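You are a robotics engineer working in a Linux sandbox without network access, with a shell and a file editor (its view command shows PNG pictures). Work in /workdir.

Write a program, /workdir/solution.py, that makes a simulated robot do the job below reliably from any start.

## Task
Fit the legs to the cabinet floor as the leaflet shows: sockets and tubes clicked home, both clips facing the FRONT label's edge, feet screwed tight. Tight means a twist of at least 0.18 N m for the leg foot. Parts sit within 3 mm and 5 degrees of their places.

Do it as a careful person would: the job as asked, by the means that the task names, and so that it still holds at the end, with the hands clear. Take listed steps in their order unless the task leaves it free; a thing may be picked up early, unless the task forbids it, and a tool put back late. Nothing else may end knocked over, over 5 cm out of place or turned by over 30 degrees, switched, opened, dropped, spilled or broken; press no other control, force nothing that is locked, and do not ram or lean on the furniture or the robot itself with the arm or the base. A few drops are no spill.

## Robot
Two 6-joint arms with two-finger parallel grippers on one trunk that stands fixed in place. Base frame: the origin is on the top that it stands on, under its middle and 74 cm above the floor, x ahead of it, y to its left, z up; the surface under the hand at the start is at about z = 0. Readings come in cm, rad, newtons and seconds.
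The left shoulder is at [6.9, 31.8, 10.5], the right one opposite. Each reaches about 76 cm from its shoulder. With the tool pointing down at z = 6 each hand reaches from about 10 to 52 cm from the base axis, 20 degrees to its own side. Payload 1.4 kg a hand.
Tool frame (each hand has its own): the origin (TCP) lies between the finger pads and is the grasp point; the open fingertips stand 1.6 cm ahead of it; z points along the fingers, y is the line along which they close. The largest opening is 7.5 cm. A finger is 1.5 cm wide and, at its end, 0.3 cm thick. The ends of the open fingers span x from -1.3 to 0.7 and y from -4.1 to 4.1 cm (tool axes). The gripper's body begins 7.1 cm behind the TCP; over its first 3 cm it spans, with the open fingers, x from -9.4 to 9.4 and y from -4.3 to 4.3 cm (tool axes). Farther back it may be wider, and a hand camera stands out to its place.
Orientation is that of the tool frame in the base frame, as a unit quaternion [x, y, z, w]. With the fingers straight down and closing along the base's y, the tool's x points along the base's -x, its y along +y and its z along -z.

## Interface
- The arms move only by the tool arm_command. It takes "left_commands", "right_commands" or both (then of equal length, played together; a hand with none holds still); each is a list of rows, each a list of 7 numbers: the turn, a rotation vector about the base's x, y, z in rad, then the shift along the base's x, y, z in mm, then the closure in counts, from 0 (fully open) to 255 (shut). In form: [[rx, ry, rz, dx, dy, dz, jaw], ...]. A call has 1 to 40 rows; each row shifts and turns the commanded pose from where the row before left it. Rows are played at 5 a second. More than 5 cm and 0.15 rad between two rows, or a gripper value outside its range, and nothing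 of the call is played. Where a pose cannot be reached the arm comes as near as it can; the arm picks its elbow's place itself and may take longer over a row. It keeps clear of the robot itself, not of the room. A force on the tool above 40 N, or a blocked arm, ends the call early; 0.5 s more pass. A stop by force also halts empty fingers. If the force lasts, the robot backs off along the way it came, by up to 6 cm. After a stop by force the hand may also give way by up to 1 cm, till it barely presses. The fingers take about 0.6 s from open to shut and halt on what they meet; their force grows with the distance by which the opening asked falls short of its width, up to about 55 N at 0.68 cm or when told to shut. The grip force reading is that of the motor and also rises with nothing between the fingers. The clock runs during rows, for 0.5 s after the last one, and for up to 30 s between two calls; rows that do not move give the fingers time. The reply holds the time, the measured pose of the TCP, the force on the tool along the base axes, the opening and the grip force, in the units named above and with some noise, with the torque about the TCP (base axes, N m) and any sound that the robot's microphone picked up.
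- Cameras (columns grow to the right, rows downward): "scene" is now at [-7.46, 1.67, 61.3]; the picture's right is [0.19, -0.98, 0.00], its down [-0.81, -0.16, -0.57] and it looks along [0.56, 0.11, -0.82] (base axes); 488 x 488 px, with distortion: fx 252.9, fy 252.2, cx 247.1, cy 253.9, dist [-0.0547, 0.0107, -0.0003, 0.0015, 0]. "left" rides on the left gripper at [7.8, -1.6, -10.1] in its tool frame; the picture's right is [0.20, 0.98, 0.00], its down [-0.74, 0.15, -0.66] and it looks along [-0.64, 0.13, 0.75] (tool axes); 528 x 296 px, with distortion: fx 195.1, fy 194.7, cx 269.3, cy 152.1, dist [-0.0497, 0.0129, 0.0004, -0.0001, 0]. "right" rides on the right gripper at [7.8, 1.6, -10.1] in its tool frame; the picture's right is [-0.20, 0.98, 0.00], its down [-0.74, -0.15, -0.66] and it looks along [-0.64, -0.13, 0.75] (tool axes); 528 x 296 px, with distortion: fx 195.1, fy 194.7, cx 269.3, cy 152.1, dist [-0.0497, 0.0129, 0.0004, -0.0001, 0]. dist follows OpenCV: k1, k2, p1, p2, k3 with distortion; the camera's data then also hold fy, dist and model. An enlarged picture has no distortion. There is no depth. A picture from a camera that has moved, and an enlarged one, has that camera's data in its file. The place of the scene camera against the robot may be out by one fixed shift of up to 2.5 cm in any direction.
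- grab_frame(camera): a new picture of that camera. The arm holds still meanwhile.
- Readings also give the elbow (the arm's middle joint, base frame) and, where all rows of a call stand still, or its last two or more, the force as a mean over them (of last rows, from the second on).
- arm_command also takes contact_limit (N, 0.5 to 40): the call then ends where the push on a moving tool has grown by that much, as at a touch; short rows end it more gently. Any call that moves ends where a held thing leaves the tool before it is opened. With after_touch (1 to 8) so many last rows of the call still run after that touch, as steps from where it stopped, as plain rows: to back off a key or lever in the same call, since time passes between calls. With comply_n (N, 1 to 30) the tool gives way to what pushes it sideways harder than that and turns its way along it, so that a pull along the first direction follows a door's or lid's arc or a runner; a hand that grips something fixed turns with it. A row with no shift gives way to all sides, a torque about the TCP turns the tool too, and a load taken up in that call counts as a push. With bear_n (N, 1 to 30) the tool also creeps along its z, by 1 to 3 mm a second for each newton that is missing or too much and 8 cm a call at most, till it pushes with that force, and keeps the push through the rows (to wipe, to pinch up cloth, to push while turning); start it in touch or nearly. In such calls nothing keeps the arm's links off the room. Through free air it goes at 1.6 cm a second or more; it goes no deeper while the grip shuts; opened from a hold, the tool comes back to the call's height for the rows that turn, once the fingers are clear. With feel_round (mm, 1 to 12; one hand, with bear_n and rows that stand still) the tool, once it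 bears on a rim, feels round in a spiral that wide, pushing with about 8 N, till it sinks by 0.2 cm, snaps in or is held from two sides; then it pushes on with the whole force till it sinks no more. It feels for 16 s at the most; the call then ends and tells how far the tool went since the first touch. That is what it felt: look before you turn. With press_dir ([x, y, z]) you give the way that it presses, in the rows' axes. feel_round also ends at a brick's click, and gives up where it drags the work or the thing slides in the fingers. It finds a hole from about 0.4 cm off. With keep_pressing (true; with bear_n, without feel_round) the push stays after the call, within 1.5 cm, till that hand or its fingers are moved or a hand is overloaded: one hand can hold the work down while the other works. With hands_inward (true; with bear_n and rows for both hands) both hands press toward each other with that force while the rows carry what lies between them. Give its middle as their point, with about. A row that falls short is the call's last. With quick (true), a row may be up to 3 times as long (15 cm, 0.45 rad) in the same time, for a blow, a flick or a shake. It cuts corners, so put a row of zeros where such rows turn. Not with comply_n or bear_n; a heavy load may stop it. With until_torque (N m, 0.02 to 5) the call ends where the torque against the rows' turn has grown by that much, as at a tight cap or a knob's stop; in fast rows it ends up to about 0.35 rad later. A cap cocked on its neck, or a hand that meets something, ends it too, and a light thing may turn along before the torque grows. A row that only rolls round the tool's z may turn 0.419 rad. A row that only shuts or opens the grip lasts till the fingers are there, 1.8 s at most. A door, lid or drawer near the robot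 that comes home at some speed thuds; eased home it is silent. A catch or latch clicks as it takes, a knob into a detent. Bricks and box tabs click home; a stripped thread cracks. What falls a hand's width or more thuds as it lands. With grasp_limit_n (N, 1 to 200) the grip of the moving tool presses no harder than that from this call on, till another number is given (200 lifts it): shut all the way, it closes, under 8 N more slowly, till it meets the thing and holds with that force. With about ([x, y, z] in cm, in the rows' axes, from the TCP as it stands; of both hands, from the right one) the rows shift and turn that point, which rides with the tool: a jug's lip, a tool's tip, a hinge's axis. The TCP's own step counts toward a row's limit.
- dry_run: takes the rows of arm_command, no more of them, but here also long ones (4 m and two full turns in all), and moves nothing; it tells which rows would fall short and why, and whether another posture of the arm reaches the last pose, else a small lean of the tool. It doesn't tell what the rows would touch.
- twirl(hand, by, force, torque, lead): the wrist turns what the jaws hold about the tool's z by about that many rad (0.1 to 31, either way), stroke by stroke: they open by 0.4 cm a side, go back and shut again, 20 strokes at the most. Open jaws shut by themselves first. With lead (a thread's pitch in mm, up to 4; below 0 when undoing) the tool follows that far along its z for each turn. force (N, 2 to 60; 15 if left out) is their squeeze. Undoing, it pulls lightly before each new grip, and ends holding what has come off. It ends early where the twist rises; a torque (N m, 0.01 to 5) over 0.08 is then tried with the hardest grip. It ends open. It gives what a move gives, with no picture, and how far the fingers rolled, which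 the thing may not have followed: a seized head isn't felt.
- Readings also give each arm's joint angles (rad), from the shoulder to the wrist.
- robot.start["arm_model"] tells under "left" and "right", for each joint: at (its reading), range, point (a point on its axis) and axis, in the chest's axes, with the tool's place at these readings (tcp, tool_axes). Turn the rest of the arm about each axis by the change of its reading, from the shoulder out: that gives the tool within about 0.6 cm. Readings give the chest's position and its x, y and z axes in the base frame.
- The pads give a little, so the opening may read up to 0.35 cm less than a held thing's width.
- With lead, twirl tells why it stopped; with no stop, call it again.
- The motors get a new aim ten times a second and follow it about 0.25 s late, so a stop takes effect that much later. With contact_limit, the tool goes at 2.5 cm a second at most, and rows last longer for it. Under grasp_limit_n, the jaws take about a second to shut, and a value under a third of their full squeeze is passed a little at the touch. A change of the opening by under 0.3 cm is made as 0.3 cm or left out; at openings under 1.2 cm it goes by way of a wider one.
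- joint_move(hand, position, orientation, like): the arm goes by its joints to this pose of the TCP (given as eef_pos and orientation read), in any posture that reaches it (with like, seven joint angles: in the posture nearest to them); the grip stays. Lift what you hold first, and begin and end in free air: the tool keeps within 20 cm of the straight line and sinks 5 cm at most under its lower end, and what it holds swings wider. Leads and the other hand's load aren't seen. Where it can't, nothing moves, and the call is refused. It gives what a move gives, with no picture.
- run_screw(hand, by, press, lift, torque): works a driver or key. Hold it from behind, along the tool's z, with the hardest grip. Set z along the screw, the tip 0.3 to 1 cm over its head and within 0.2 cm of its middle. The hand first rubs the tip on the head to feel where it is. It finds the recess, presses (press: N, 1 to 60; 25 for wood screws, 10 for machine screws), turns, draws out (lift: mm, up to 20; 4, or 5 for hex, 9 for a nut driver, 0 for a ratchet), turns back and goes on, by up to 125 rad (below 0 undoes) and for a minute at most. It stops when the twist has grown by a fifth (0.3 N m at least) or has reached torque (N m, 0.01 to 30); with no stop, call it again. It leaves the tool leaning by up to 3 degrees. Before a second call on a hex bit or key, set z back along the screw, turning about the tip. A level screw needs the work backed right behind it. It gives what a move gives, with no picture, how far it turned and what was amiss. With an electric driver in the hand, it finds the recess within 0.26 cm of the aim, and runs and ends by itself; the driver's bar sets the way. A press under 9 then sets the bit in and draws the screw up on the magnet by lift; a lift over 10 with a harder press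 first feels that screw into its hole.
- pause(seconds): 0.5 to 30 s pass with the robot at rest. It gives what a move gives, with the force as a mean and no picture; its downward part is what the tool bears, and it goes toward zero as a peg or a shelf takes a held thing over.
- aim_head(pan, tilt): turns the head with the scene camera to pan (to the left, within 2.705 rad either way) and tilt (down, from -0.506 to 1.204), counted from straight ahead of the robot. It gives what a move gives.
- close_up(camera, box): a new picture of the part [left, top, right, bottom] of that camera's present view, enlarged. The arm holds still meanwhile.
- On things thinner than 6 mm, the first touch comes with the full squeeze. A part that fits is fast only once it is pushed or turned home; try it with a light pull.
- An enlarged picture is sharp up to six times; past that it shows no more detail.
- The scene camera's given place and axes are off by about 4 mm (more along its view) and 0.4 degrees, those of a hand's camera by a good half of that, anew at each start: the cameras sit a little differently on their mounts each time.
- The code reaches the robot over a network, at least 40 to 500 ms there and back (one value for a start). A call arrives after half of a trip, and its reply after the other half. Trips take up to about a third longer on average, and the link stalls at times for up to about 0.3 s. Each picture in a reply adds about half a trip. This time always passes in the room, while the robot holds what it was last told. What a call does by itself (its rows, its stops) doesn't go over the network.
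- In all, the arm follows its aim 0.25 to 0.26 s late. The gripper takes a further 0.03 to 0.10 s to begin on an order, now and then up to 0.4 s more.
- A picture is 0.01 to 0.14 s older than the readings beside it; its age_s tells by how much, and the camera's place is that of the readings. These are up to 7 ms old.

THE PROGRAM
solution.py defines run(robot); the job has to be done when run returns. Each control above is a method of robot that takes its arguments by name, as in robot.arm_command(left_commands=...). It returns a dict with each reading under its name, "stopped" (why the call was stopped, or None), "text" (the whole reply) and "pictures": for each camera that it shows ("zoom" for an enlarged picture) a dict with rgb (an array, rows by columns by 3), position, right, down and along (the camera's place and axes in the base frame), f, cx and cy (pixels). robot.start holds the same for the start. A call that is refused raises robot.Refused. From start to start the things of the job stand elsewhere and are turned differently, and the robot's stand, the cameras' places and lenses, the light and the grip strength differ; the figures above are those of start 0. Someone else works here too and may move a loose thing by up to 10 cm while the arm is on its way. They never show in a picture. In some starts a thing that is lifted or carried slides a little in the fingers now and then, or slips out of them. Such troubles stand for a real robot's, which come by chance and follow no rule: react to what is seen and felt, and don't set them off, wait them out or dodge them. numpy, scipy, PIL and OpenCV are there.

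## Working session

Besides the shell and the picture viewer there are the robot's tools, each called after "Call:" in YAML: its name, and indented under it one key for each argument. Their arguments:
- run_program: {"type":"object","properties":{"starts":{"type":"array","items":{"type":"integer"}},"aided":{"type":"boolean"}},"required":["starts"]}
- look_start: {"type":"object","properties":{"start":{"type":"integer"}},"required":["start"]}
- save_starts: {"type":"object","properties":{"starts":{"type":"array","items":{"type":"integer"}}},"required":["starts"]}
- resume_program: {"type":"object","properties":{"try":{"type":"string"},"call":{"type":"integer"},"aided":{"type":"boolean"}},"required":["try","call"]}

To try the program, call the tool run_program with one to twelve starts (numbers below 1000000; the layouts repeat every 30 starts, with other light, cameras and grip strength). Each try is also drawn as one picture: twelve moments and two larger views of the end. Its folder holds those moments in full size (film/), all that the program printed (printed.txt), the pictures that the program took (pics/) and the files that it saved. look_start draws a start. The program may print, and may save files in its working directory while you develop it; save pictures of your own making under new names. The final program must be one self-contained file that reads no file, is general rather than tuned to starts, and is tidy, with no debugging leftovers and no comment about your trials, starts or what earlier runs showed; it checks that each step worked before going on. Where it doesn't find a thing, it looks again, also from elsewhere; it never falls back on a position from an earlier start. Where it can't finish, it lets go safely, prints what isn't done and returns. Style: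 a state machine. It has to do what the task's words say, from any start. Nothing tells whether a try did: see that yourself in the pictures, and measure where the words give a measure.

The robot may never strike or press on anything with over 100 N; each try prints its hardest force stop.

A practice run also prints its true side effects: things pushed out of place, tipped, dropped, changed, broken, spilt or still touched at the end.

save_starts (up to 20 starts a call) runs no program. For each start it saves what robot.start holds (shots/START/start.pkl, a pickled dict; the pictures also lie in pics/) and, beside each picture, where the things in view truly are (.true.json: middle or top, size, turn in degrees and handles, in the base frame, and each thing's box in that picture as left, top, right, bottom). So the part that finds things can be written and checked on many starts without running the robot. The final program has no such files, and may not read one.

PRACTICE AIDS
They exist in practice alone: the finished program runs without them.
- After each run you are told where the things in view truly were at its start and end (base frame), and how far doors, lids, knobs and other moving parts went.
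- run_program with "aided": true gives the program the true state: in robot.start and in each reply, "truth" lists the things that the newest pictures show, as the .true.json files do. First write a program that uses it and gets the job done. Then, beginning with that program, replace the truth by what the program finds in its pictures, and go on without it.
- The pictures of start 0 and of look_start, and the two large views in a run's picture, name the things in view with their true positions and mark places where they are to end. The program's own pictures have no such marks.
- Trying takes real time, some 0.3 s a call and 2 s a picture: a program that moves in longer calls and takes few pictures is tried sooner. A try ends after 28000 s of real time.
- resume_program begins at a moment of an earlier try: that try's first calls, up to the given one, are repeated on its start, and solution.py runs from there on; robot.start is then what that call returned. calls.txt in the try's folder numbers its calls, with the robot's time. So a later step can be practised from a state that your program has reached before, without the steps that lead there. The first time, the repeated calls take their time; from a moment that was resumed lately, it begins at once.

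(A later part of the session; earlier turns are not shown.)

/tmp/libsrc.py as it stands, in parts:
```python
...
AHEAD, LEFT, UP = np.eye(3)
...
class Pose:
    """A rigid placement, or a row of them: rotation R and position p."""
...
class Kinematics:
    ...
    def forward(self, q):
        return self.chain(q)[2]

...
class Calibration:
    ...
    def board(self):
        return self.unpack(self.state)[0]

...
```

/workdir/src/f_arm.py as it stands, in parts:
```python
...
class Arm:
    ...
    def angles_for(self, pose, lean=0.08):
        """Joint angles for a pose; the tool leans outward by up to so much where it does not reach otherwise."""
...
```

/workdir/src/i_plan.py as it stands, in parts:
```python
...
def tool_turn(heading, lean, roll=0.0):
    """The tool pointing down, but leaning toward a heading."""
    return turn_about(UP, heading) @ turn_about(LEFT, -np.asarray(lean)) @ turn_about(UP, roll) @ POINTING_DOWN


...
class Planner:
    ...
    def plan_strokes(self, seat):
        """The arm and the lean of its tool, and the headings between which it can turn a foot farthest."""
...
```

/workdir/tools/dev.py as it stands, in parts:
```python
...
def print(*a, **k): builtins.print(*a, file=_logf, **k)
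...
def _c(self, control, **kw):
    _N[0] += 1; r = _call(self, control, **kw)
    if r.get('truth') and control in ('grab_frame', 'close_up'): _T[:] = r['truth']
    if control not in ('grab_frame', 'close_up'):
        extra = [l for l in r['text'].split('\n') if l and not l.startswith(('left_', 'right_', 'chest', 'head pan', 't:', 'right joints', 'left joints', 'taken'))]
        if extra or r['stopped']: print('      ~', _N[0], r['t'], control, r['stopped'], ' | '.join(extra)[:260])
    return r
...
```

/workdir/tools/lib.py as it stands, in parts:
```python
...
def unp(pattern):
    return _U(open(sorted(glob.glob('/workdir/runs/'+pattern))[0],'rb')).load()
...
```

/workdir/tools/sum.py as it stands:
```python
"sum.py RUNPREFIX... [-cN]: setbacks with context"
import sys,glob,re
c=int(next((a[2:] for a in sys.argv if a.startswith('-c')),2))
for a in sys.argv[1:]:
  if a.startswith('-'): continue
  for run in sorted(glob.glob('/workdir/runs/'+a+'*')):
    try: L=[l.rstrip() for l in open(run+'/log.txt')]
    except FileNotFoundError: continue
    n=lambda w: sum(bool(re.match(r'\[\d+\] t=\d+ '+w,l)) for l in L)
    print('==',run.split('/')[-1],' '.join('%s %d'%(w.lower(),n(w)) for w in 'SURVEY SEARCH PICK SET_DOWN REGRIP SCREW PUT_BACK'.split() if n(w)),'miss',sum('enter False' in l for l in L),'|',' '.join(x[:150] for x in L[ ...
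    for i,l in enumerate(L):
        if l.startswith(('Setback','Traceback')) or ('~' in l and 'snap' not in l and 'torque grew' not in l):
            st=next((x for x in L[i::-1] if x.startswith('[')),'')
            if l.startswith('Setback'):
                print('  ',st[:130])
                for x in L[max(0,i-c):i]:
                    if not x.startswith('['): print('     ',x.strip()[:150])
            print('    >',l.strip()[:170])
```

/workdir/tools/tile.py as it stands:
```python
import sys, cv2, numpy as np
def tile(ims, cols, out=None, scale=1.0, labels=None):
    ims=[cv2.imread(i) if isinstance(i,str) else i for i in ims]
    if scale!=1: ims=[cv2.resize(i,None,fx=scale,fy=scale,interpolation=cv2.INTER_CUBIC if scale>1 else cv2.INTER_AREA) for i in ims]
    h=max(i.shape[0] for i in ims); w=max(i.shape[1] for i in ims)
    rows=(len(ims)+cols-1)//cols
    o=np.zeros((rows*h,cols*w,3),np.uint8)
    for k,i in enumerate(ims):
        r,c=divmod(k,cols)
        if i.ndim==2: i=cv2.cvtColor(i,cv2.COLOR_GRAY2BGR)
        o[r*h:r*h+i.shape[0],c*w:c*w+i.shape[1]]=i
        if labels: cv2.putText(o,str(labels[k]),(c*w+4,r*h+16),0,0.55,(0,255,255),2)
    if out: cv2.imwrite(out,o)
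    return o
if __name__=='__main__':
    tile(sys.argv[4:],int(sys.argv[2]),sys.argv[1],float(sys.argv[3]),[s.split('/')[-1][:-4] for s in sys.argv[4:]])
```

```bash
cd /workdir; python3 tools/sum.py 032_start2 032_start3 032_start15 032_start17 032_start18 -c5; python3 tools/sum.py 032_start12 -c3 | head -24
```

```text
== 032_start2 survey 1 pick 15 set_down 1 regrip 1 screw 4 miss 1 | Done: all four legs are fitted. END t=949 setbacks 0 cpu 78
    > ~ 453 681.5 arm_command None right hand out of reach, approached as far as the arm can: row 1 (row 1: the arm can't take that pose from this posture; short by 0.0 cm and 
    > ~ 514 800.3 arm_command None right hand out of reach, approached as far as the arm can: row 1 (row 1: the arm can't take that pose from this posture; short by 0.0 cm and 
== 032_start3 survey 1 pick 15 set_down 1 regrip 1 screw 4 miss 3 | Done: all four legs are fitted. END t=1071 setbacks 0 cpu 78
    > ~ 82 129.5 joint_move None stops so far: 1
    > ~ 83 130.9 arm_command None stops so far: 1
    > ~ 84 132.4 arm_command None stops so far: 1
    > ~ 85 134.2 arm_command None stops so far: 1
    > ~ 86 137.2 arm_command None stops so far: 1
    > ~ 88 139.8 arm_command None stops so far: 1
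    > ~ 89 140.9 arm_command None stops so far: 1
    > ~ 90 142.6 arm_command None stops so far: 1
    > ~ 91 144.3 arm_command None stops so far: 1
    > ~ 92 147.3 arm_command None stops so far: 1
    > ~ 96 150.5 arm_command None stops so far: 1
    > ~ 97 151.7 arm_command None stops so far: 1
    > ~ 98 152.8 arm_command None stops so far: 1
    > ~ 99 153.9 arm_command None stops so far: 1
    > ~ 100 155.1 arm_command None stops so far: 1
    > ~ 101 156.2 arm_command None stops so far: 1
    > ~ 103 158.9 arm_command None stops so far: 1
    > ~ 104 160.5 arm_command None stops so far: 1
    > ~ 105 162.2 arm_command None stops so far: 1
    > ~ 106 167.4 arm_command None stops so far: 1
    > ~ 107 172.8 arm_command None stops so far: 1
    > ~ 109 175.4 arm_command None stops so far: 1
    > ~ 110 176.6 arm_command None stops so far: 1
    > ~ 111 177.7 arm_command None stops so far: 1
    > ~ 112 178.9 arm_command None stops so far: 1
    > ~ 113 180.0 arm_command None stops so far: 1
    > ~ 114 181.2 arm_command None stops so far: 1
    > ~ 115 182.8 arm_command None stops so far: 1
    > ~ 116 184.5 arm_command None stops so far: 1
    > ~ 117 188.5 arm_command None stops so far: 1
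    > ~ 121 191.6 arm_command None stops so far: 1
    > ~ 125 194.6 arm_command None stops so far: 1
    > ~ 126 195.7 arm_command None stops so far: 1
    > ~ 127 196.8 arm_command None stops so far: 1
    > ~ 128 198.0 arm_command None stops so far: 1
    > ~ 129 199.2 arm_command None stops so far: 1
    > ~ 130 200.3 arm_command None stops so far: 1
    > ~ 132 203.1 arm_command None stops so far: 1
    > ~ 133 204.8 arm_command None stops so far: 1
    > ~ 134 206.6 arm_command None stops so far: 1
    > ~ 135 210.7 arm_command None stops so far: 1
    > ~ 137 213.4 arm_command None stops so far: 1
    > ~ 138 214.5 arm_command None stops so far: 1
    > ~ 139 215.7 arm_command None stops so far: 1
    > ~ 140 216.8 arm_command None stops so far: 1
    > ~ 141 218.0 arm_command None stops so far: 1
    > ~ 142 219.1 arm_command None stops so far: 1
    > ~ 143 220.8 arm_command None stops so far: 1
    > ~ 144 222.5 arm_command None stops so far: 1
    > ~ 145 226.7 arm_command None stops so far: 1
    > ~ 149 230.0 arm_command None stops so far: 1
    > ~ 150 231.1 arm_command None stops so far: 1
    > ~ 151 232.2 arm_command None stops so far: 1
    > ~ 152 233.4 arm_command None stops so far: 1
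    > ~ 153 234.6 arm_command None stops so far: 1
    > ~ 154 235.8 arm_command None stops so far: 1
    > ~ 155 236.9 arm_command None stops so far: 1
    > ~ 157 239.6 arm_command None stops so far: 1
    > ~ 158 241.2 arm_command None stops so far: 1
    > ~ 159 242.9 arm_command None stops so far: 1
    > ~ 160 252.6 arm_command None stops so far: 1
    > ~ 162 255.3 arm_command None stops so far: 1
    > ~ 163 256.4 arm_command None stops so far: 1
    > ~ 164 257.5 arm_command None stops so far: 1
    > ~ 165 258.7 arm_command None stops so far: 1
    > ~ 166 260.4 arm_command None stops so far: 1
    > ~ 167 266.2 arm_command None stops so far: 1
    > ~ 171 269.6 arm_command None stops so far: 1
    > ~ 172 270.9 arm_command None stops so far: 1
    > ~ 173 272.0 arm_command None stops so far: 1
    > ~ 174 273.2 arm_command None stops so far: 1
    > ~ 175 274.3 arm_command None stops so far: 1
    > ~ 176 275.5 arm_command None stops so far: 1
    > ~ 177 276.8 arm_command None stops so far: 1
    > ~ 178 279.0 arm_command None stops so far: 1
    > ~ 179 280.7 arm_command None stops so far: 1
    > ~ 180 286.8 arm_command None stops so far: 1
    > ~ 181 291.0 arm_command None stops so far: 1
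    > ~ 183 293.7 arm_command None stops so far: 1
    > ~ 184 294.9 arm_command None stops so far: 1
    > ~ 185 296.5 arm_command None stops so far: 1
    > ~ 186 298.2 arm_command None stops so far: 1
    > ~ 187 302.4 arm_command None stops so far: 1
    > ~ 191 305.9 arm_command None stops so far: 1
    > ~ 192 307.1 arm_command None stops so far: 1
    > ~ 193 308.2 arm_command None stops so far: 1
    > ~ 194 309.4 arm_command None stops so far: 1
    > ~ 195 310.5 arm_command None stops so far: 1
    > ~ 196 311.6 arm_command None stops so far: 1
    > ~ 197 313.4 arm_command None stops so far: 1
    > ~ 198 314.8 arm_command None stops so far: 1
    > ~ 199 316.3 arm_command None stops so far: 1
    > ~ 200 318.0 arm_command None stops so far: 1
    > ~ 201 323.4 arm_command None stops so far: 1
    > ~ 202 328.1 arm_command None stops so far: 1
    > ~ 206 331.8 arm_command None stops so far: 1
    > ~ 207 333.0 arm_command None stops so far: 1
    > ~ 208 334.1 arm_command None stops so far: 1
    > ~ 209 335.3 arm_command None stops so far: 1
    > ~ 211 337.9 arm_command None stops so far: 1
    > ~ 212 340.1 arm_command None stops so far: 1
    > ~ 213 341.9 arm_command None stops so far: 1
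    > ~ 214 346.5 arm_command None stops so far: 1
    > ~ 216 349.1 arm_command None stops so far: 1
    > ~ 217 350.2 arm_command None stops so far: 1
    > ~ 218 351.4 arm_command None stops so far: 1
    > ~ 219 353.1 arm_command None stops so far: 1
    > ~ 220 354.8 arm_command None stops so far: 1
    > ~ 221 359.0 arm_command None stops so far: 1
    > ~ 225 362.3 arm_command None stops so far: 1
    > ~ 226 363.5 arm_command None stops so far: 1
    > ~ 227 364.6 arm_command None stops so far: 1
    > ~ 228 365.8 arm_command None stops so far: 1
    > ~ 229 366.9 arm_command None stops so far: 1
    > ~ 230 368.1 arm_command None stops so far: 1
    > ~ 231 369.2 arm_command None stops so far: 1
    > ~ 232 370.8 arm_command None stops so far: 1
    > ~ 234 373.5 arm_command None stops so far: 1
    > ~ 235 375.2 arm_command None stops so far: 1
    > ~ 236 377.0 arm_command None stops so far: 1
    > ~ 237 381.7 arm_command None stops so far: 1
    > ~ 239 384.3 arm_command None stops so far: 1
    > ~ 240 385.4 arm_command None stops so far: 1
    > ~ 241 387.1 arm_command None stops so far: 1
    > ~ 242 388.8 arm_command None stops so far: 1
    > ~ 243 391.2 arm_command None stops so far: 1
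    > ~ 247 394.8 arm_command None stops so far: 1
    > ~ 248 395.9 arm_command None stops so far: 1
    > ~ 249 397.1 arm_command None stops so far: 1
    > ~ 250 398.2 arm_command None stops so far: 1
    > ~ 251 399.5 arm_command None stops so far: 1
    > ~ 252 400.7 arm_command None stops so far: 1
    > ~ 253 402.4 arm_command None stops so far: 1
    > ~ 254 403.8 arm_command None stops so far: 1
    > ~ 256 406.5 arm_command None stops so far: 1
    > ~ 257 407.8 arm_command None stops so far: 1
    > ~ 258 409.6 arm_command None stops so far: 1
    > ~ 259 412.6 arm_command None stops so far: 1
    > ~ 261 415.2 arm_command None stops so far: 1
    > ~ 262 416.3 arm_command None stops so far: 1
    > ~ 263 417.5 arm_command None stops so far: 1
    > ~ 264 418.7 arm_command None stops so far: 1
    > ~ 265 419.9 arm_command None stops so far: 1
    > ~ 266 421.0 arm_command None stops so far: 1
    > ~ 267 422.2 arm_command None stops so far: 1
    > ~ 268 423.9 arm_command None stops so far: 1
    > ~ 269 426.3 arm_command None stops so far: 1
    > ~ 273 429.9 arm_command None stops so far: 1
    > ~ 274 431.0 arm_command None stops so far: 1
    > ~ 275 432.1 arm_command None stops so far: 1
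    > ~ 276 433.3 arm_command None stops so far: 1
    > ~ 277 434.6 arm_command None stops so far: 1
    > ~ 278 435.7 arm_command None stops so far: 1
    > ~ 279 437.3 arm_command None stops so far: 1
    > ~ 280 438.6 arm_command None stops so far: 1
    > ~ 282 441.3 arm_command None stops so far: 1
    > ~ 283 443.3 arm_command None stops so far: 1
    > ~ 284 445.0 arm_command None stops so far: 1
    > ~ 285 448.2 arm_command None stops so far: 1
    > ~ 286 452.4 arm_command None stops so far: 1
    > ~ 288 455.3 arm_command None stops so far: 1
    > ~ 289 456.5 arm_command None stops so far: 1
    > ~ 290 457.7 arm_command None stops so far: 1
    > ~ 291 459.3 arm_command None stops so far: 1
    > ~ 292 461.1 arm_command None stops so far: 1
    > ~ 293 470.1 arm_command None stops so far: 1
    > ~ 294 471.1 arm_command None stops so far: 1
    > ~ 298 474.1 arm_command None stops so far: 1
    > ~ 299 475.3 arm_command None stops so far: 1
    > ~ 300 476.4 arm_command None stops so far: 1
    > ~ 301 477.5 arm_command None stops so far: 1
    > ~ 302 478.7 arm_command None stops so far: 1
    > ~ 303 479.8 arm_command None stops so far: 1
    > ~ 304 482.0 arm_command None stops so far: 1
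    > ~ 305 483.3 arm_command None stops so far: 1
    > ~ 306 484.7 arm_command None stops so far: 1
    > ~ 307 486.2 arm_command None stops so far: 1
    > ~ 308 488.2 arm_command None stops so far: 1
    > ~ 312 497.5 arm_command None stops so far: 1
    > ~ 313 503.0 arm_command None stops so far: 1
    > ~ 315 505.8 arm_command None stops so far: 1
    > ~ 316 506.9 arm_command None stops so far: 1
    > ~ 317 508.1 arm_command None stops so far: 1
    > ~ 318 509.8 arm_command None stops so far: 1
    > ~ 319 511.6 arm_command None stops so far: 1
    > ~ 320 517.4 arm_command None stops so far: 1
    > ~ 324 521.1 arm_command None stops so far: 1
    > ~ 328 524.7 arm_command None stops so far: 1
    > ~ 329 525.9 arm_command None stops so far: 1
    > ~ 330 527.0 arm_command None stops so far: 1
    > ~ 331 528.2 arm_command None stops so far: 1
    > ~ 332 529.4 arm_command None stops so far: 1
    > ~ 333 530.5 arm_command None stops so far: 1
    > ~ 334 531.6 arm_command None stops so far: 1
    > ~ 335 532.8 arm_command None stops so far: 1
    > ~ 336 534.1 arm_command None stops so far: 1
    > ~ 337 535.3 arm_command None stops so far: 1
    > ~ 338 536.4 arm_command None stops so far: 1
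    > ~ 339 537.6 arm_command None stops so far: 1
    > ~ 340 538.8 arm_command None stops so far: 1
    > ~ 341 540.1 arm_command None stops so far: 1
    > ~ 342 541.3 arm_command None stops so far: 1
    > ~ 343 542.5 arm_command None stops so far: 1
    > ~ 344 543.6 arm_command None stops so far: 1
    > ~ 345 544.8 arm_command None stops so far: 1
    > ~ 346 545.9 arm_command None stops so far: 1
    > ~ 347 547.0 arm_command None stops so far: 1
    > ~ 348 548.2 arm_command None stops so far: 1
    > ~ 349 549.6 arm_command None stops so far: 1
    > ~ 350 550.7 arm_command None stops so far: 1
    > ~ 351 551.8 arm_command None stops so far: 1
    > ~ 352 553.0 arm_command None stops so far: 1
    > ~ 353 554.2 arm_command None stops so far: 1
    > ~ 354 555.5 arm_command None stops so far: 1
    > ~ 355 557.6 arm_command None stops so far: 1
    > ~ 356 559.0 arm_command None stops so far: 1
    > ~ 357 560.3 arm_command None stops so far: 1
    > ~ 358 562.7 arm_command None stops so far: 1
    > ~ 359 564.6 arm_command None stops so far: 1
    > ~ 363 571.4 arm_command None stops so far: 1
    > ~ 365 574.0 arm_command None stops so far: 1
    > ~ 366 575.1 arm_command None stops so far: 1
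    > ~ 367 576.3 arm_command None stops so far: 1
    > ~ 368 577.4 arm_command None stops so far: 1
    > ~ 369 578.6 arm_command None stops so far: 1
    > ~ 370 579.7 arm_command None stops so far: 1
    > ~ 371 581.4 arm_command None stops so far: 1
    > ~ 372 583.1 arm_command None stops so far: 1
    > ~ 373 588.7 arm_command None stops so far: 1
    > ~ 377 592.7 arm_command None stops so far: 1
    > ~ 381 596.5 arm_command None stops so far: 1
    > ~ 382 597.8 arm_command None stops so far: 1
    > ~ 383 599.0 arm_command None stops so far: 1
    > ~ 384 600.1 arm_command None stops so far: 1
    > ~ 385 601.3 arm_command None stops so far: 1
    > ~ 386 602.4 arm_command None stops so far: 1
    > ~ 387 603.6 arm_command None stops so far: 1
    > ~ 388 604.8 arm_command None stops so far: 1
    > ~ 389 606.3 arm_command None stops so far: 1
    > ~ 390 607.7 arm_command None stops so far: 1
    > ~ 391 609.0 arm_command None stops so far: 1
    > ~ 392 610.8 arm_command None stops so far: 1
    > ~ 393 614.8 arm_command None stops so far: 1
    > ~ 397 618.9 arm_command None stops so far: 1
    > ~ 398 621.1 arm_command None stops so far: 1
    > ~ 399 624.4 arm_command None stops so far: 1
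    > ~ 400 625.8 arm_command None stops so far: 1
    > ~ 401 629.1 arm_command None stops so far: 1
    > ~ 402 631.2 arm_command None stops so far: 1
    > ~ 403 634.6 arm_command None stops so far: 1
    > ~ 404 635.9 arm_command None stops so far: 1
    > ~ 405 639.3 arm_command None stops so far: 1
    > ~ 406 641.4 arm_command None stops so far: 1
    > ~ 407 644.8 arm_command None stops so far: 1
    > ~ 408 646.1 arm_command None stops so far: 1
    > ~ 409 649.5 arm_command None stops so far: 1
    > ~ 410 651.6 arm_command None stops so far: 1
    > ~ 411 655.0 arm_command None stops so far: 1
    > ~ 412 656.3 arm_command None stops so far: 1
    > ~ 413 659.7 arm_command None stops so far: 1
    > ~ 414 661.9 arm_command None stops so far: 1
    > ~ 415 665.2 arm_command None stops so far: 1
    > ~ 416 666.5 arm_command None stops so far: 1
    > ~ 417 669.9 arm_command None stops so far: 1
    > ~ 418 672.0 arm_command None stops so far: 1
    > ~ 419 675.4 arm_command None stops so far: 1
    > ~ 420 676.8 arm_command None stops so far: 1
    > ~ 421 680.1 arm_command None stops so far: 1
    > ~ 422 682.2 arm_command None stops so far: 1
    > ~ 423 688.6 arm_command None stops so far: 1
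    > ~ 424 689.9 arm_command None stops so far: 1
    > ~ 425 693.3 arm_command None stops so far: 1
    > ~ 426 695.6 arm_command None stops so far: 1
    > ~ 428 700.8 joint_move None stops so far: 1
    > ~ 429 701.7 arm_command None stops so far: 1
    > ~ 430 703.1 arm_command None stops so far: 1
    > ~ 431 704.4 arm_command None stops so far: 1
    > ~ 432 705.7 arm_command None stops so far: 1
    > ~ 433 707.1 arm_command None stops so far: 1
    > ~ 434 708.4 arm_command None stops so far: 1
    > ~ 435 710.4 arm_command None stops so far: 1
    > ~ 439 718.8 arm_command None stops so far: 1
    > ~ 441 721.6 arm_command None stops so far: 1
    > ~ 442 722.7 arm_command None stops so far: 1
    > ~ 443 724.4 arm_command None stops so far: 1
    > ~ 444 726.1 arm_command None stops so far: 1
    > ~ 445 730.5 arm_command None stops so far: 1
    > ~ 449 734.9 arm_command None stops so far: 1
    > ~ 450 736.1 arm_command None stops so far: 1
    > ~ 451 737.2 arm_command None stops so far: 1
    > ~ 452 738.4 arm_command None stops so far: 1
    > ~ 453 739.5 arm_command None stops so far: 1
    > ~ 454 740.6 arm_command None stops so far: 1
    > ~ 455 742.2 arm_command None stops so far: 1
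    > ~ 456 743.5 arm_command None stops so far: 1
    > ~ 457 745.0 arm_command None stops so far: 1
    > ~ 458 746.8 arm_command None stops so far: 1
    > ~ 459 751.5 arm_command None stops so far: 1
    > ~ 463 756.2 arm_command None stops so far: 1
    > ~ 464 758.3 arm_command None stops so far: 1
    > ~ 465 762.9 arm_command None stops so far: 1
    > ~ 466 764.5 arm_command None stops so far: 1
    > ~ 467 769.0 arm_command None stops so far: 1
    > ~ 468 771.1 arm_command None stops so far: 1
    > ~ 469 775.7 arm_command None stops so far: 1
    > ~ 470 777.0 arm_command None stops so far: 1
    > ~ 471 781.5 arm_command None stops so far: 1
    > ~ 472 783.9 arm_command None stops so far: 1
    > ~ 473 788.5 arm_command None stops so far: 1
    > ~ 474 789.8 arm_command None stops so far: 1
    > ~ 475 794.4 arm_command None stops so far: 1
    > ~ 476 796.5 arm_command None stops so far: 1
    > ~ 477 801.0 arm_command None stops so far: 1
    > ~ 478 802.4 arm_command None stops so far: 1
    > ~ 479 807.0 arm_command None stops so far: 1
    > ~ 480 809.1 arm_command None stops so far: 1
    > ~ 482 815.6 joint_move None stops so far: 1
    > ~ 483 817.1 arm_command None stops so far: 1
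    > ~ 484 818.4 arm_command None stops so far: 1
    > ~ 485 819.8 arm_command None stops so far: 1
    > ~ 486 821.7 arm_command None stops so far: 1
    > ~ 490 830.1 arm_command None stops so far: 1
    > ~ 492 832.6 arm_command None stops so far: 1
    > ~ 493 833.8 arm_command None stops so far: 1
    > ~ 494 834.9 arm_command None stops so far: 1
    > ~ 495 836.0 arm_command None stops so far: 1
    > ~ 496 837.2 arm_command None stops so far: 1
    > ~ 497 838.8 arm_command None stops so far: 1
    > ~ 498 840.6 arm_command None stops so far: 1
    > ~ 499 843.5 arm_command None stops so far: 1
    > ~ 503 848.1 arm_command None stops so far: 1
    > ~ 504 849.2 arm_command None stops so far: 1
    > ~ 505 850.4 arm_command None stops so far: 1
    > ~ 506 851.5 arm_command None stops so far: 1
    > ~ 507 852.7 arm_command None stops so far: 1
    > ~ 508 853.8 arm_command None stops so far: 1
    > ~ 509 855.0 arm_command None stops so far: 1
    > ~ 510 856.5 arm_command None stops so far: 1
    > ~ 511 858.0 arm_command None stops so far: 1
    > ~ 512 859.5 arm_command None stops so far: 1
    > ~ 513 861.2 arm_command None stops so far: 1
    > ~ 514 865.9 arm_command None stops so far: 1
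    > ~ 518 870.1 arm_command None stops so far: 1
    > ~ 519 872.3 arm_command None stops so far: 1
    > ~ 520 876.8 arm_command None stops so far: 1
    > ~ 521 878.2 arm_command None stops so far: 1
    > ~ 522 882.7 arm_command None stops so far: 1
    > ~ 523 884.9 arm_command None stops so far: 1
    > ~ 524 889.4 arm_command None stops so far: 1
    > ~ 525 890.8 arm_command None stops so far: 1
    > ~ 526 895.3 arm_command None stops so far: 1
    > ~ 527 897.5 arm_command None stops so far: 1
    > ~ 528 902.0 arm_command None stops so far: 1
    > ~ 529 903.4 arm_command None stops so far: 1
    > ~ 530 907.9 arm_command None stops so far: 1
    > ~ 531 910.0 arm_command None stops so far: 1
    > ~ 532 918.4 arm_command None stops so far: 1
    > ~ 533 919.8 arm_command None stops so far: 1
    > ~ 534 924.4 arm_command None stops so far: 1
    > ~ 535 926.5 arm_command None stops so far: 1
    > ~ 537 928.9 joint_move None stops so far: 1
    > ~ 538 929.9 arm_command None stops so far: 1
    > ~ 539 931.2 arm_command None stops so far: 1
    > ~ 540 932.6 arm_command None stops so far: 1
    > ~ 541 933.9 arm_command None stops so far: 1
    > ~ 542 936.0 arm_command None stops so far: 1
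    > ~ 544 942.9 joint_move None stops so far: 1
    > ~ 545 944.4 arm_command None stops so far: 1
    > ~ 546 945.7 arm_command None stops so far: 1
    > ~ 547 947.1 arm_command None stops so far: 1
    > ~ 548 949.0 arm_command None stops so far: 1
    > ~ 552 955.0 arm_command None stops so far: 1
    > ~ 554 957.7 arm_command None stops so far: 1
    > ~ 555 958.8 arm_command None stops so far: 1
    > ~ 556 960.5 arm_command None stops so far: 1
    > ~ 557 962.2 arm_command None stops so far: 1
    > ~ 558 965.4 arm_command None stops so far: 1
    > ~ 562 970.8 arm_command None stops so far: 1
    > ~ 563 971.9 arm_command None stops so far: 1
    > ~ 564 973.1 arm_command None stops so far: 1
    > ~ 565 974.2 arm_command None stops so far: 1
    > ~ 566 975.4 arm_command None stops so far: 1
    > ~ 567 976.5 arm_command None stops so far: 1
    > ~ 568 978.1 arm_command None stops so far: 1
    > ~ 569 979.4 arm_command None stops so far: 1
    > ~ 570 981.0 arm_command None stops so far: 1
    > ~ 571 982.7 arm_command None stops so far: 1
    > ~ 572 988.2 arm_command None stops so far: 1
    > ~ 576 993.0 arm_command None stops so far: 1
    > ~ 577 995.1 arm_command None stops so far: 1
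    > ~ 578 999.9 arm_command None stops so far: 1
    > ~ 579 1001.2 arm_command None stops so far: 1
    > ~ 580 1006.0 arm_command None stops so far: 1
    > ~ 581 1008.1 arm_command None stops so far: 1
    > ~ 582 1012.9 arm_command None stops so far: 1
    > ~ 583 1014.2 arm_command None stops so far: 1
    > ~ 584 1019.1 arm_command None stops so far: 1
    > ~ 585 1021.3 arm_command None stops so far: 1
    > ~ 586 1026.1 arm_command None stops so far: 1
    > ~ 587 1027.5 arm_command None stops so far: 1
    > ~ 588 1032.2 arm_command None stops so far: 1
    > ~ 589 1034.4 arm_command None stops so far: 1
    > ~ 590 1044.3 arm_command None stops so far: 1
    > ~ 591 1045.7 arm_command None stops so far: 1
    > ~ 592 1050.5 arm_command None stops so far: 1
    > ~ 593 1052.6 arm_command None stops so far: 1
    > ~ 595 1057.3 joint_move None stops so far: 1
    > ~ 596 1058.3 arm_command None stops so far: 1
    > ~ 597 1059.6 arm_command None stops so far: 1
    > ~ 598 1061.0 arm_command None stops so far: 1
    > ~ 599 1063.0 arm_command None stops so far: 1
    > ~ 603 1069.5 arm_command None stops so far: 1
    > ~ 604 1071.2 aim_head None stops so far: 1
== 032_start15 survey 1 pick 15 regrip 1 screw 4 miss 3 | Done: all four legs are fitted. END t=921 setbacks 0 cpu 76
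== 032_start17 survey 3 pick 17 set_down 1 regrip 1 screw 6 miss 0 | Done: all four legs are fitted. END t=1232 setbacks 2 cpu 112
   [360] t=619 SCREW the back left foot
      bear (2.0,) [-1.6  0.3  1.9 -0.2  0.3  0.2] F[3.2, 3.6, 5.2] M[-0.01, 0.02, -0.02] w5.19
      exert (0.0,) [ 0.3 -0.4 -0.   0.1  0.1 -0.1] F[-2.3, -1.8, -2.3] M[0.1, -0.14, 0.0] w5.19
      site m0.78 n683 [-9.1  5.6 -0.3  0.6  0.2  0.1] (1) f072 o0.95/211
      seated m0.72 n369 [-0.2 -0.   9.5 -0.1 -0.2  0. ] (3) f073
    > Setback: the right hand closed to 0.0 cm, not to 5.2 cm
   [394] t=669 SCREW the back left foot
      board [ 30.59 -19.23   2.  ] -0.024 leaflet [ 47.76 -20.7   -0.  ] holder [ 32.41 -58.56   2.2 ]
      [('foot', 19.2, -70.7, 0, 0.64), ('foot', 12.8, -59.2, 0, 0.63), ('foot', 53.3, -52.9, 0, 0.62)] cpu 8.3
      site m0.79 n640 [-8.1  5.1 -0.6  0.6  0.3 -0.1] (1) f074 o0.94/240
      seated m0.74 n368 [-0.1 -0.1  9.5 -0.  -0.2 -0. ] (3) f075
    > Setback: the right hand closed to 0.0 cm, not to 5.2 cm
== 032_start18 survey 1 pick 15 set_down 1 regrip 2 screw 4 miss 0 | Done: all four legs are fitted. END t=936 setbacks 1 cpu 73
    > ~ 144 207.3 arm_command None right hand out of reach, approached as far as the arm can: row 1 (row 1: the arm would meet the robot's body; short by 0.5 cm and 0.017 rad)
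    > ~ 146 209.2 arm_command None right hand out of reach, approached as far as the arm can: row 2 (row 2: the arm would meet the robot's body; short by 1.8 cm and 0.052 rad)
    > ~ 148 211.0 arm_command None right hand out of reach, approached as far as the arm can: row 2 (row 2: the arm would meet the robot's body; short by 2.9 cm and 0.087 rad)
    > ~ 150 212.9 arm_command None right hand out of reach, approached as far as the arm can: row 2 (row 2: the arm would meet the robot's body; short by 3.2 cm and 0.105 rad)
   [142] t=205 PRESS
      ~ 148 211.0 arm_command None right hand out of reach, approached as far as the arm can: row 2 (row 2: the arm would meet the robot's body; short by 2.
      exert (41,) [-1.5  0.7 -1.4  0.1  0.5 -0. ] F[-0.2, 0.4, 17.8] M[-0.03, 0.14, 0.03] w4.18
      ~ 150 212.9 arm_command None right hand out of reach, approached as far as the arm can: row 2 (row 2: the arm would meet the robot's body; short by 3.
      exert (45,) [-1.4  1.  -1.2  0.1  0.4  0.1] F[1.4, -1.1, 17.8] M[0.01, 0.17, 0.02] w4.18
      exert (0.0,) [-0.6  0.3  0.1  0.1  0.2 -0.1] F[0.4, 0.5, 0.7] M[-0.02, 0.03, -0.01] w4.18
    > Setback: the front right socket did not click
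== 032_start12 survey 25 pick 10 regrip 1 miss 0 | Not done: the front right clip, the back left foot, the front left foot, the back right foot, the front right foot. END t=1085 setbacks 25 cpu 352
   [289] t=452 SET_CLIP
      exert (0.0,) [-0.   0.   0.3 -0.1 -0.1  0.1] F[2.0, 0.0, 0.8] M[0.07, -0.02, -0.01] w5.76
      site m0.71 n884 [0.2 6.5 0.2 0.1 0.3 0.1] (1) f055 o0.92/99
      seated m0.73 n348 [ 0.6 -0.2  0.4 -0.1  0.1  0.2] (5) f056
    > Setback: no hand can bring the clip at [56.7 48.2  0.9] to its seat
   [324] t=491 TAKE_STOCK
      board [32.49 21.14  2.  ] 0.005 leaflet [51.39 21.95  0.  ] holder [ 35.47 -17.95   2.2 ]
      [('clip', 56.7, 48.2, 0, 0.82), ('foot', 14.1, -17.1, 0, 0.78), ('foot', 10.6, -1.3, 0, 0.72), ('foot', 54.7, -16.3, 0, 0.66), ('foot', 37.4, -31.9, 0
    > Setback: no hand can bring the clip at [56.7 48.2  0.9] to its seat
   [343] t=515 TAKE_STOCK
      board [32.5  21.15  2.  ] 0.005 leaflet [51.38 21.94  0.  ] holder [ 35.46 -18.01   2.2 ]
      [('clip', 56.7, 48.2, 0, 0.82), ('foot', 14.1, -17.1, 0, 0.77), ('foot', 10.6, -1.3, 0, 0.73), ('foot', 37.4, -31.9, 0, 0.65), ('foot', 54.6, -16.3, 0
    > Setback: no hand can bring the clip at [56.7 48.2  0.9] to its seat
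   [362] t=539 TAKE_STOCK
      board [32.49 21.16  2.  ] 0.005 leaflet [51.4  21.95  0.  ] holder [ 35.46 -17.9    2.2 ]
      [('clip', 56.7, 48.2, 0, 0.81), ('foot', 14.1, -17.1, 0, 0.77), ('foot', 10.6, -1.3, 0, 0.73), ('foot', 37.4, -31.9, 0, 0.65), ('foot', 54.6, -16.3, 0
    > Setback: no hand can bring the clip at [56.7 48.2  0.9] to its seat
   [381] t=562 TAKE_STOCK
      board [32.49 21.15  2.  ] 0.005 leaflet [51.41 21.95  0.  ] holder [ 35.47 -17.99   2.2 ]
      [('clip', 56.7, 48.2, 0, 0.81), ('foot', 14.1, -17.1, 0, 0.79), ('foot', 10.6, -1.3, 0, 0.73), ('foot', 54.6, -16.3, 0, 0.67), ('foot', 37.4, -31.9, 0
    > Setback: no hand can bring the clip at [56.7 48.2  0.9] to its seat
   [400] t=586 TAKE_STOCK
      board [32.49 21.14  2.  ] 0.005 leaflet [51.4  21.95  0.  ] holder [ 35.47 -17.98   2.2 ]
```

```bash
cd /workdir && sed -i "s/'left joints', 'taken'))/'left joints', 'taken', 'stops so far'))/" tools/dev.py && sed -i "s/if l.startswith(('Setback','Traceback')) or ('~' in l and 'snap' not in l and 'torque grew' not in l):/if l.startswith(('Setback','Traceback')) or ('~' in l and not re.search('None (heard: snap|stops so|.{4,5} hand out.*short by 0.0 cm)|torque grew',l)):/" tools/sum.py && sed -i 's/^    for i,l in enumerate(L):/    k=0\n    for i,l in enumerate(L):\n        if k>=8: break/; s/^            st=next/            k+=1; st=next/' tools/sum.py; grep -B8 -A3 "~ 82 " runs/032_start3/log.txt | cut -c1-230; echo; grep -A12 "^\[360\]" runs/032_start17/log.txt | cut -c1-250;  grep -B3 -A7 "SCREW the back left" runs/032_start17/log.txt | tail -12 | cut -c1-200; grep -B16 "^\[142\]" runs/032_start18/log.txt | cut -c1-200
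```

```text
     site m0.88 n289 [-2.  -2.1  0.9 -0.1  0.4 -0.4] (1) f021 o0.87/288
[73] t=118 INSERT true off [ 1.  4. 34.] thought [ 0.3  0.6 19.3] yaw -171.0
     enter True [0.  0.1 1.9 0.1 0.  0.2] F[3.7, -2.7, 0.3] M[0.01, 0.06, -0.08] w4.15
[78] t=124 PRESS 
     exert (20,) [-1.8  2.2 -2.9  0.7  0.5  0. ] F[1.2, -1.5, 20.8] M[0.07, -0.04, 0.0] w4.15
     exert (28,) [-3.3  3.7 -7.1  1.2  1.   0. ] F[0.5, -1.9, 26.5] M[-0.01, -0.13, 0.0] w4.15
      ~ 81 128.6 arm_command stopped in row 3 (left hand): the arm was blocked; the commanded pose is now the measured one heard: snap | stops so far: 1 | stopped in row 3 (left hand): the arm was blocked; the commanded pose is no
     exert (35,) [ 0.5  1.1 -1.1  0.2  0.1  0.2] F[0.6, -1.8, 3.2] M[0.16, -0.09, 0.03] w4.15
      ~ 82 129.5 joint_move None stops so far: 1
      ~ 83 130.9 arm_command None stops so far: 1
     exert (0.0,) [ 0.8  0.6 -0.1 -0.  -0.1  0.3] F[2.1, -1.4, 1.0] M[0.07, -0.02, -0.01] w4.15
      ~ 84 132.4 arm_command None stops so far: 1

[360] t=619 SCREW the back left foot
     site m0.78 n683 [-9.1  5.6 -0.3  0.6  0.2  0.1] (1) f072 o0.95/211
     seated m0.72 n369 [-0.2 -0.   9.5 -0.1 -0.2  0. ] (3) f073
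Setback: the right hand closed to 0.0 cm, not to 5.2 cm
[366] t=634 RECOVER 
      truth [('floor', 32.0, -19.0, 1.1, 0), ('clip', 23.7, -4.4, 7.7, 0), ('clip', 23.8, -33.5, 7.7, 0), ('socket', 40.0, -33.5, 3.0, 0), ('tube', 40.0, -4.5, 6.8, 0), ('foot', 55.8, -52.4, 2.3, 0), ('socket', 24.5, -4.5, 3.0, 0), ('tube', 40.0, -33
[368] t=638 SURVEY 
[394] t=669 TAKE_STOCK 
     board [ 30.59 -19.23   2.  ] -0.024 leaflet [ 47.76 -20.7   -0.  ] holder [ 32.41 -58.56   2.2 ]
      [('foot', 19.2, -70.7, 0, 0.64), ('foot', 12.8, -59.2, 0, 0.63), ('foot', 53.3, -52.9, 0, 0.62)] cpu 8.3
[394] t=669 SCREW the back left foot
     site m0.79 n640 [-8.1  5.1 -0.6  0.6  0.3 -0.1] (1) f074 o0.94/240
     seated m0.74 n368 [-0.1 -0.1  9.5 -0.  -0.2 -0. ] (3) f075
[404] t=701 SURVEY 
[427] t=728 TAKE_STOCK 
     board [ 30.59 -19.22   2.  ] -0.024 leaflet [ 47.76 -20.68   0.  ] holder [ 32.43 -58.54   2.2 ]
      [('foot', 53.3, -52.9, 0, 0.63), ('foot', 12.8, -59.2, 0, 0.63), ('foot', 19.2, -70.8, 0, 0.6)] cpu 11.7
[427] t=728 SCREW the back left foot
     site m0.79 n645 [-7.9  5.8 -0.2  0.7  0.2  0. ] (1) f076 o0.95/244
     seated m0.73 n369 [-0.2 -0.1  9.4 -0.  -0.2  0. ] (3) f077
     grip F[1.0, 0.7, -0.3] M[-0.08, 0.02, -0.05] w5.21
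     bear (3.0,) [ 1.6 -4.9 -1.9 -0.2 -0.3  2.2] F[1.8, -2.8, 4.9] M[0.49, -0.44, 0.16] w5.21
     grip F[6.7, 6.0, 1.3] M[-0.09, 0.08, -0.06] w5.21
     bear (3.0,) [ 2.2 -5.6 -6.8 -0.8  0.4  1.2] F[4.0, 0.9, 2.6] M[0.41, -0.68, 0.17] w5.19
     grip F[4.1, 3.3, -0.8] M[0.1, -0.08, -0.08] w5.17
     enter True [-0.9  1.  -0.5  0.1  0.5 -0.1] F[1.0, 0.1, 6.2] M[0.04, 0.08, -0.08] w4.18
[122] t=178 PRESS 
      ~ 123 179.0 arm_command None heard: snap
     exert (20,) [-1.4  1.4 -2.8  0.3  0.6 -0.1] F[1.9, 0.0, 17.6] M[-0.22, 0.13, -0.05] w4.18
     exert (0.0,) [-0.8  0.6 -0.5  0.2  0.3 -0.2] F[2.3, 0.4, 1.1] M[-0.16, 0.04, -0.06] w4.18
[126] t=183 PICK right the front right socket at [21.  10.9  1.8] tilt 0 grasp 10 w4.3 tool 10 stand None
     part m0.79 n484 [-3.   2.7  4.7  0.7  0.3 -0. ] (1) f028
     settle [-1.2  0.6  2.7  0.1  0.1 -0.2]
     settle [ 0.2  0.4  0.3 -0.  -0.3 -0. ]
     grip F[1.2, 2.1, 5.3] M[-0.13, 0.07, -0.1] w4.18
[132] t=194 CARRY 
[133] t=198 ALIGN 
     held m0.80 n532 [ 0.4  0.9 -0.5 -0.3  0.   0.1] (1) f029
     site m0.82 n662 [-0.7  0.   1.2 -0.2 -0.  -0.1] (1) f030 o0.88/455
[137] t=200 INSERT true off [ 0.  1. 34.] thought [-1.2  0.6 16.3] yaw -138.0
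     enter True [-0.6  0.2  0.5 -0.1  0.5  0. ] F[-0.6, 0.0, 2.5] M[0.09, 0.06, -0.05] w4.18
[142] t=205 PRESS 
```

```bash
cd /workdir/tools && cat > _a.py <<'E'
from lib import *
for n in (360,394,427):
    name,job=unp('032_start17/s0%d.pkl'%n)
    arm,lean,first,last=job.planner.plan_strokes(job.seat)
    centre=(job.world.board@job.seat.home)(UP*3.9)
    print(arm.side,np.degrees([lean,first,last]),arm.angles_for(Pose(tool_turn(first,lean),centre+UP*.9)),arm.offsets,arm.drag)
D=np.loadtxt('/workdir/runs/032_start17/drag.txt'); K=job.arms['right'].kin
for i,d in enumerate(D):
    P=K.forward(d[3:9])
    if d[0]==0 and np.linalg.norm(P.p-centre)<7 and d[2]==0 and i>100: print(i,int(d[1]),d[3:9],(P.p-centre),d[-6:]*1000)
E
python3 _a.py | cut -c1-220 | tail -24
```

```text
right [  6. 498. 294.] [ 0.712  0.583  1.021  1.551 -0.104 -1.697] [-0.021 -0.004  0.023  0.075 -0.014  0.007] [[-0.005 -0.024 -0.018 -0.023 -0.012 -0.013]
 [ 0.004  0.022  0.022  0.012  0.012  0.015]]
right [  6. 504. 288.] [ 0.713  0.566  1.049  1.551 -0.102 -1.801] [-0.021 -0.004  0.023  0.075 -0.014  0.007] [[-0.005 -0.022 -0.014 -0.023 -0.01  -0.013]
 [ 0.004  0.022  0.024  0.012  0.011  0.015]]
right [  6. 504. 288.] [ 0.713  0.566  1.048  1.552 -0.102 -1.801] [-0.021 -0.004  0.023  0.075 -0.014  0.007] [[-0.005 -0.02  -0.012 -0.018 -0.01  -0.013]
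 [ 0.003  0.021  0.021  0.012  0.011  0.016]]
176 4 [0.698 0.343 1.194 1.171 0.214 0.426] [0.11  0.305 6.299] [  0.   11.3 -21.1  12.8   0.   -0. ]
177 20 [ 0.714  0.453  1.079  1.48  -0.101 -1.695] [0.201 0.055 4.68 ] [-2.5  7.5 -3.5  2.3 -6.7 -0.9]
178 6 [ 0.729  0.51   1.025  1.483 -0.108 -1.677] [0.598 1.39  3.82 ] [ -4.3 -50.1 -30.1 -50.2   6.2   1.4]
181 23 [ 0.712  0.433  1.112  1.475 -0.094 -1.798] [ 0.175 -0.13   4.603] [-5.7  4.8  4.5 -4.7 -1.5  0.1]
182 6 [ 0.726  0.503  1.039  1.513 -0.11  -1.78 ] [0.185 0.993 3.669] [ -5.4 -44.8 -36.5 -24.8   4.    2.6]
185 23 [ 0.71   0.435  1.105  1.485 -0.093 -1.798] [ 0.155 -0.279  4.686] [-7.7  6.4 -2.   5.2 -0.5 -0. ]
186 6 [ 0.726  0.538  1.095  1.525 -0.112 -1.768] [-0.765  0.182  0.784] [ -6.3  -9.5  20.6 -10.9   2.2  15.8]
187 17 [ 0.728  0.555  1.089  1.527 -0.11  -1.775] [-0.689  0.321  0.278] [-4.3  9.1  4.8 -0.8  4.2  8.8]
188 17 [ 0.726  0.554  1.098  1.52  -0.11  -1.778] [-0.641  0.257  0.092] [-6.3  9.7  4.1  0.3  4.2  5.8]
189 17 [ 0.726  0.548  1.105  1.515 -0.108 -1.782] [-0.633  0.224  0.156] [-6.3  5.2  1.6  3.4  6.2  1.8]
190 17 [ 0.728  0.547  1.116  1.506 -0.105 -1.778] [-0.667  0.231 -0.072] [-4.3  5.7  3.1  2.4  9.2  5.8]
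191 17 [ 0.728  0.541  1.123  1.499 -0.105 -1.782] [-0.645  0.255 -0.013] [-4.3  1.   0.5  3.6  9.2  1.8]
192 5 [ 0.726  0.513  1.034  1.538 -0.091 -1.642] [-0.343 -0.019  3.347] [  2.9   0.9  -2.1 -17.8   3.9   4.8]
```

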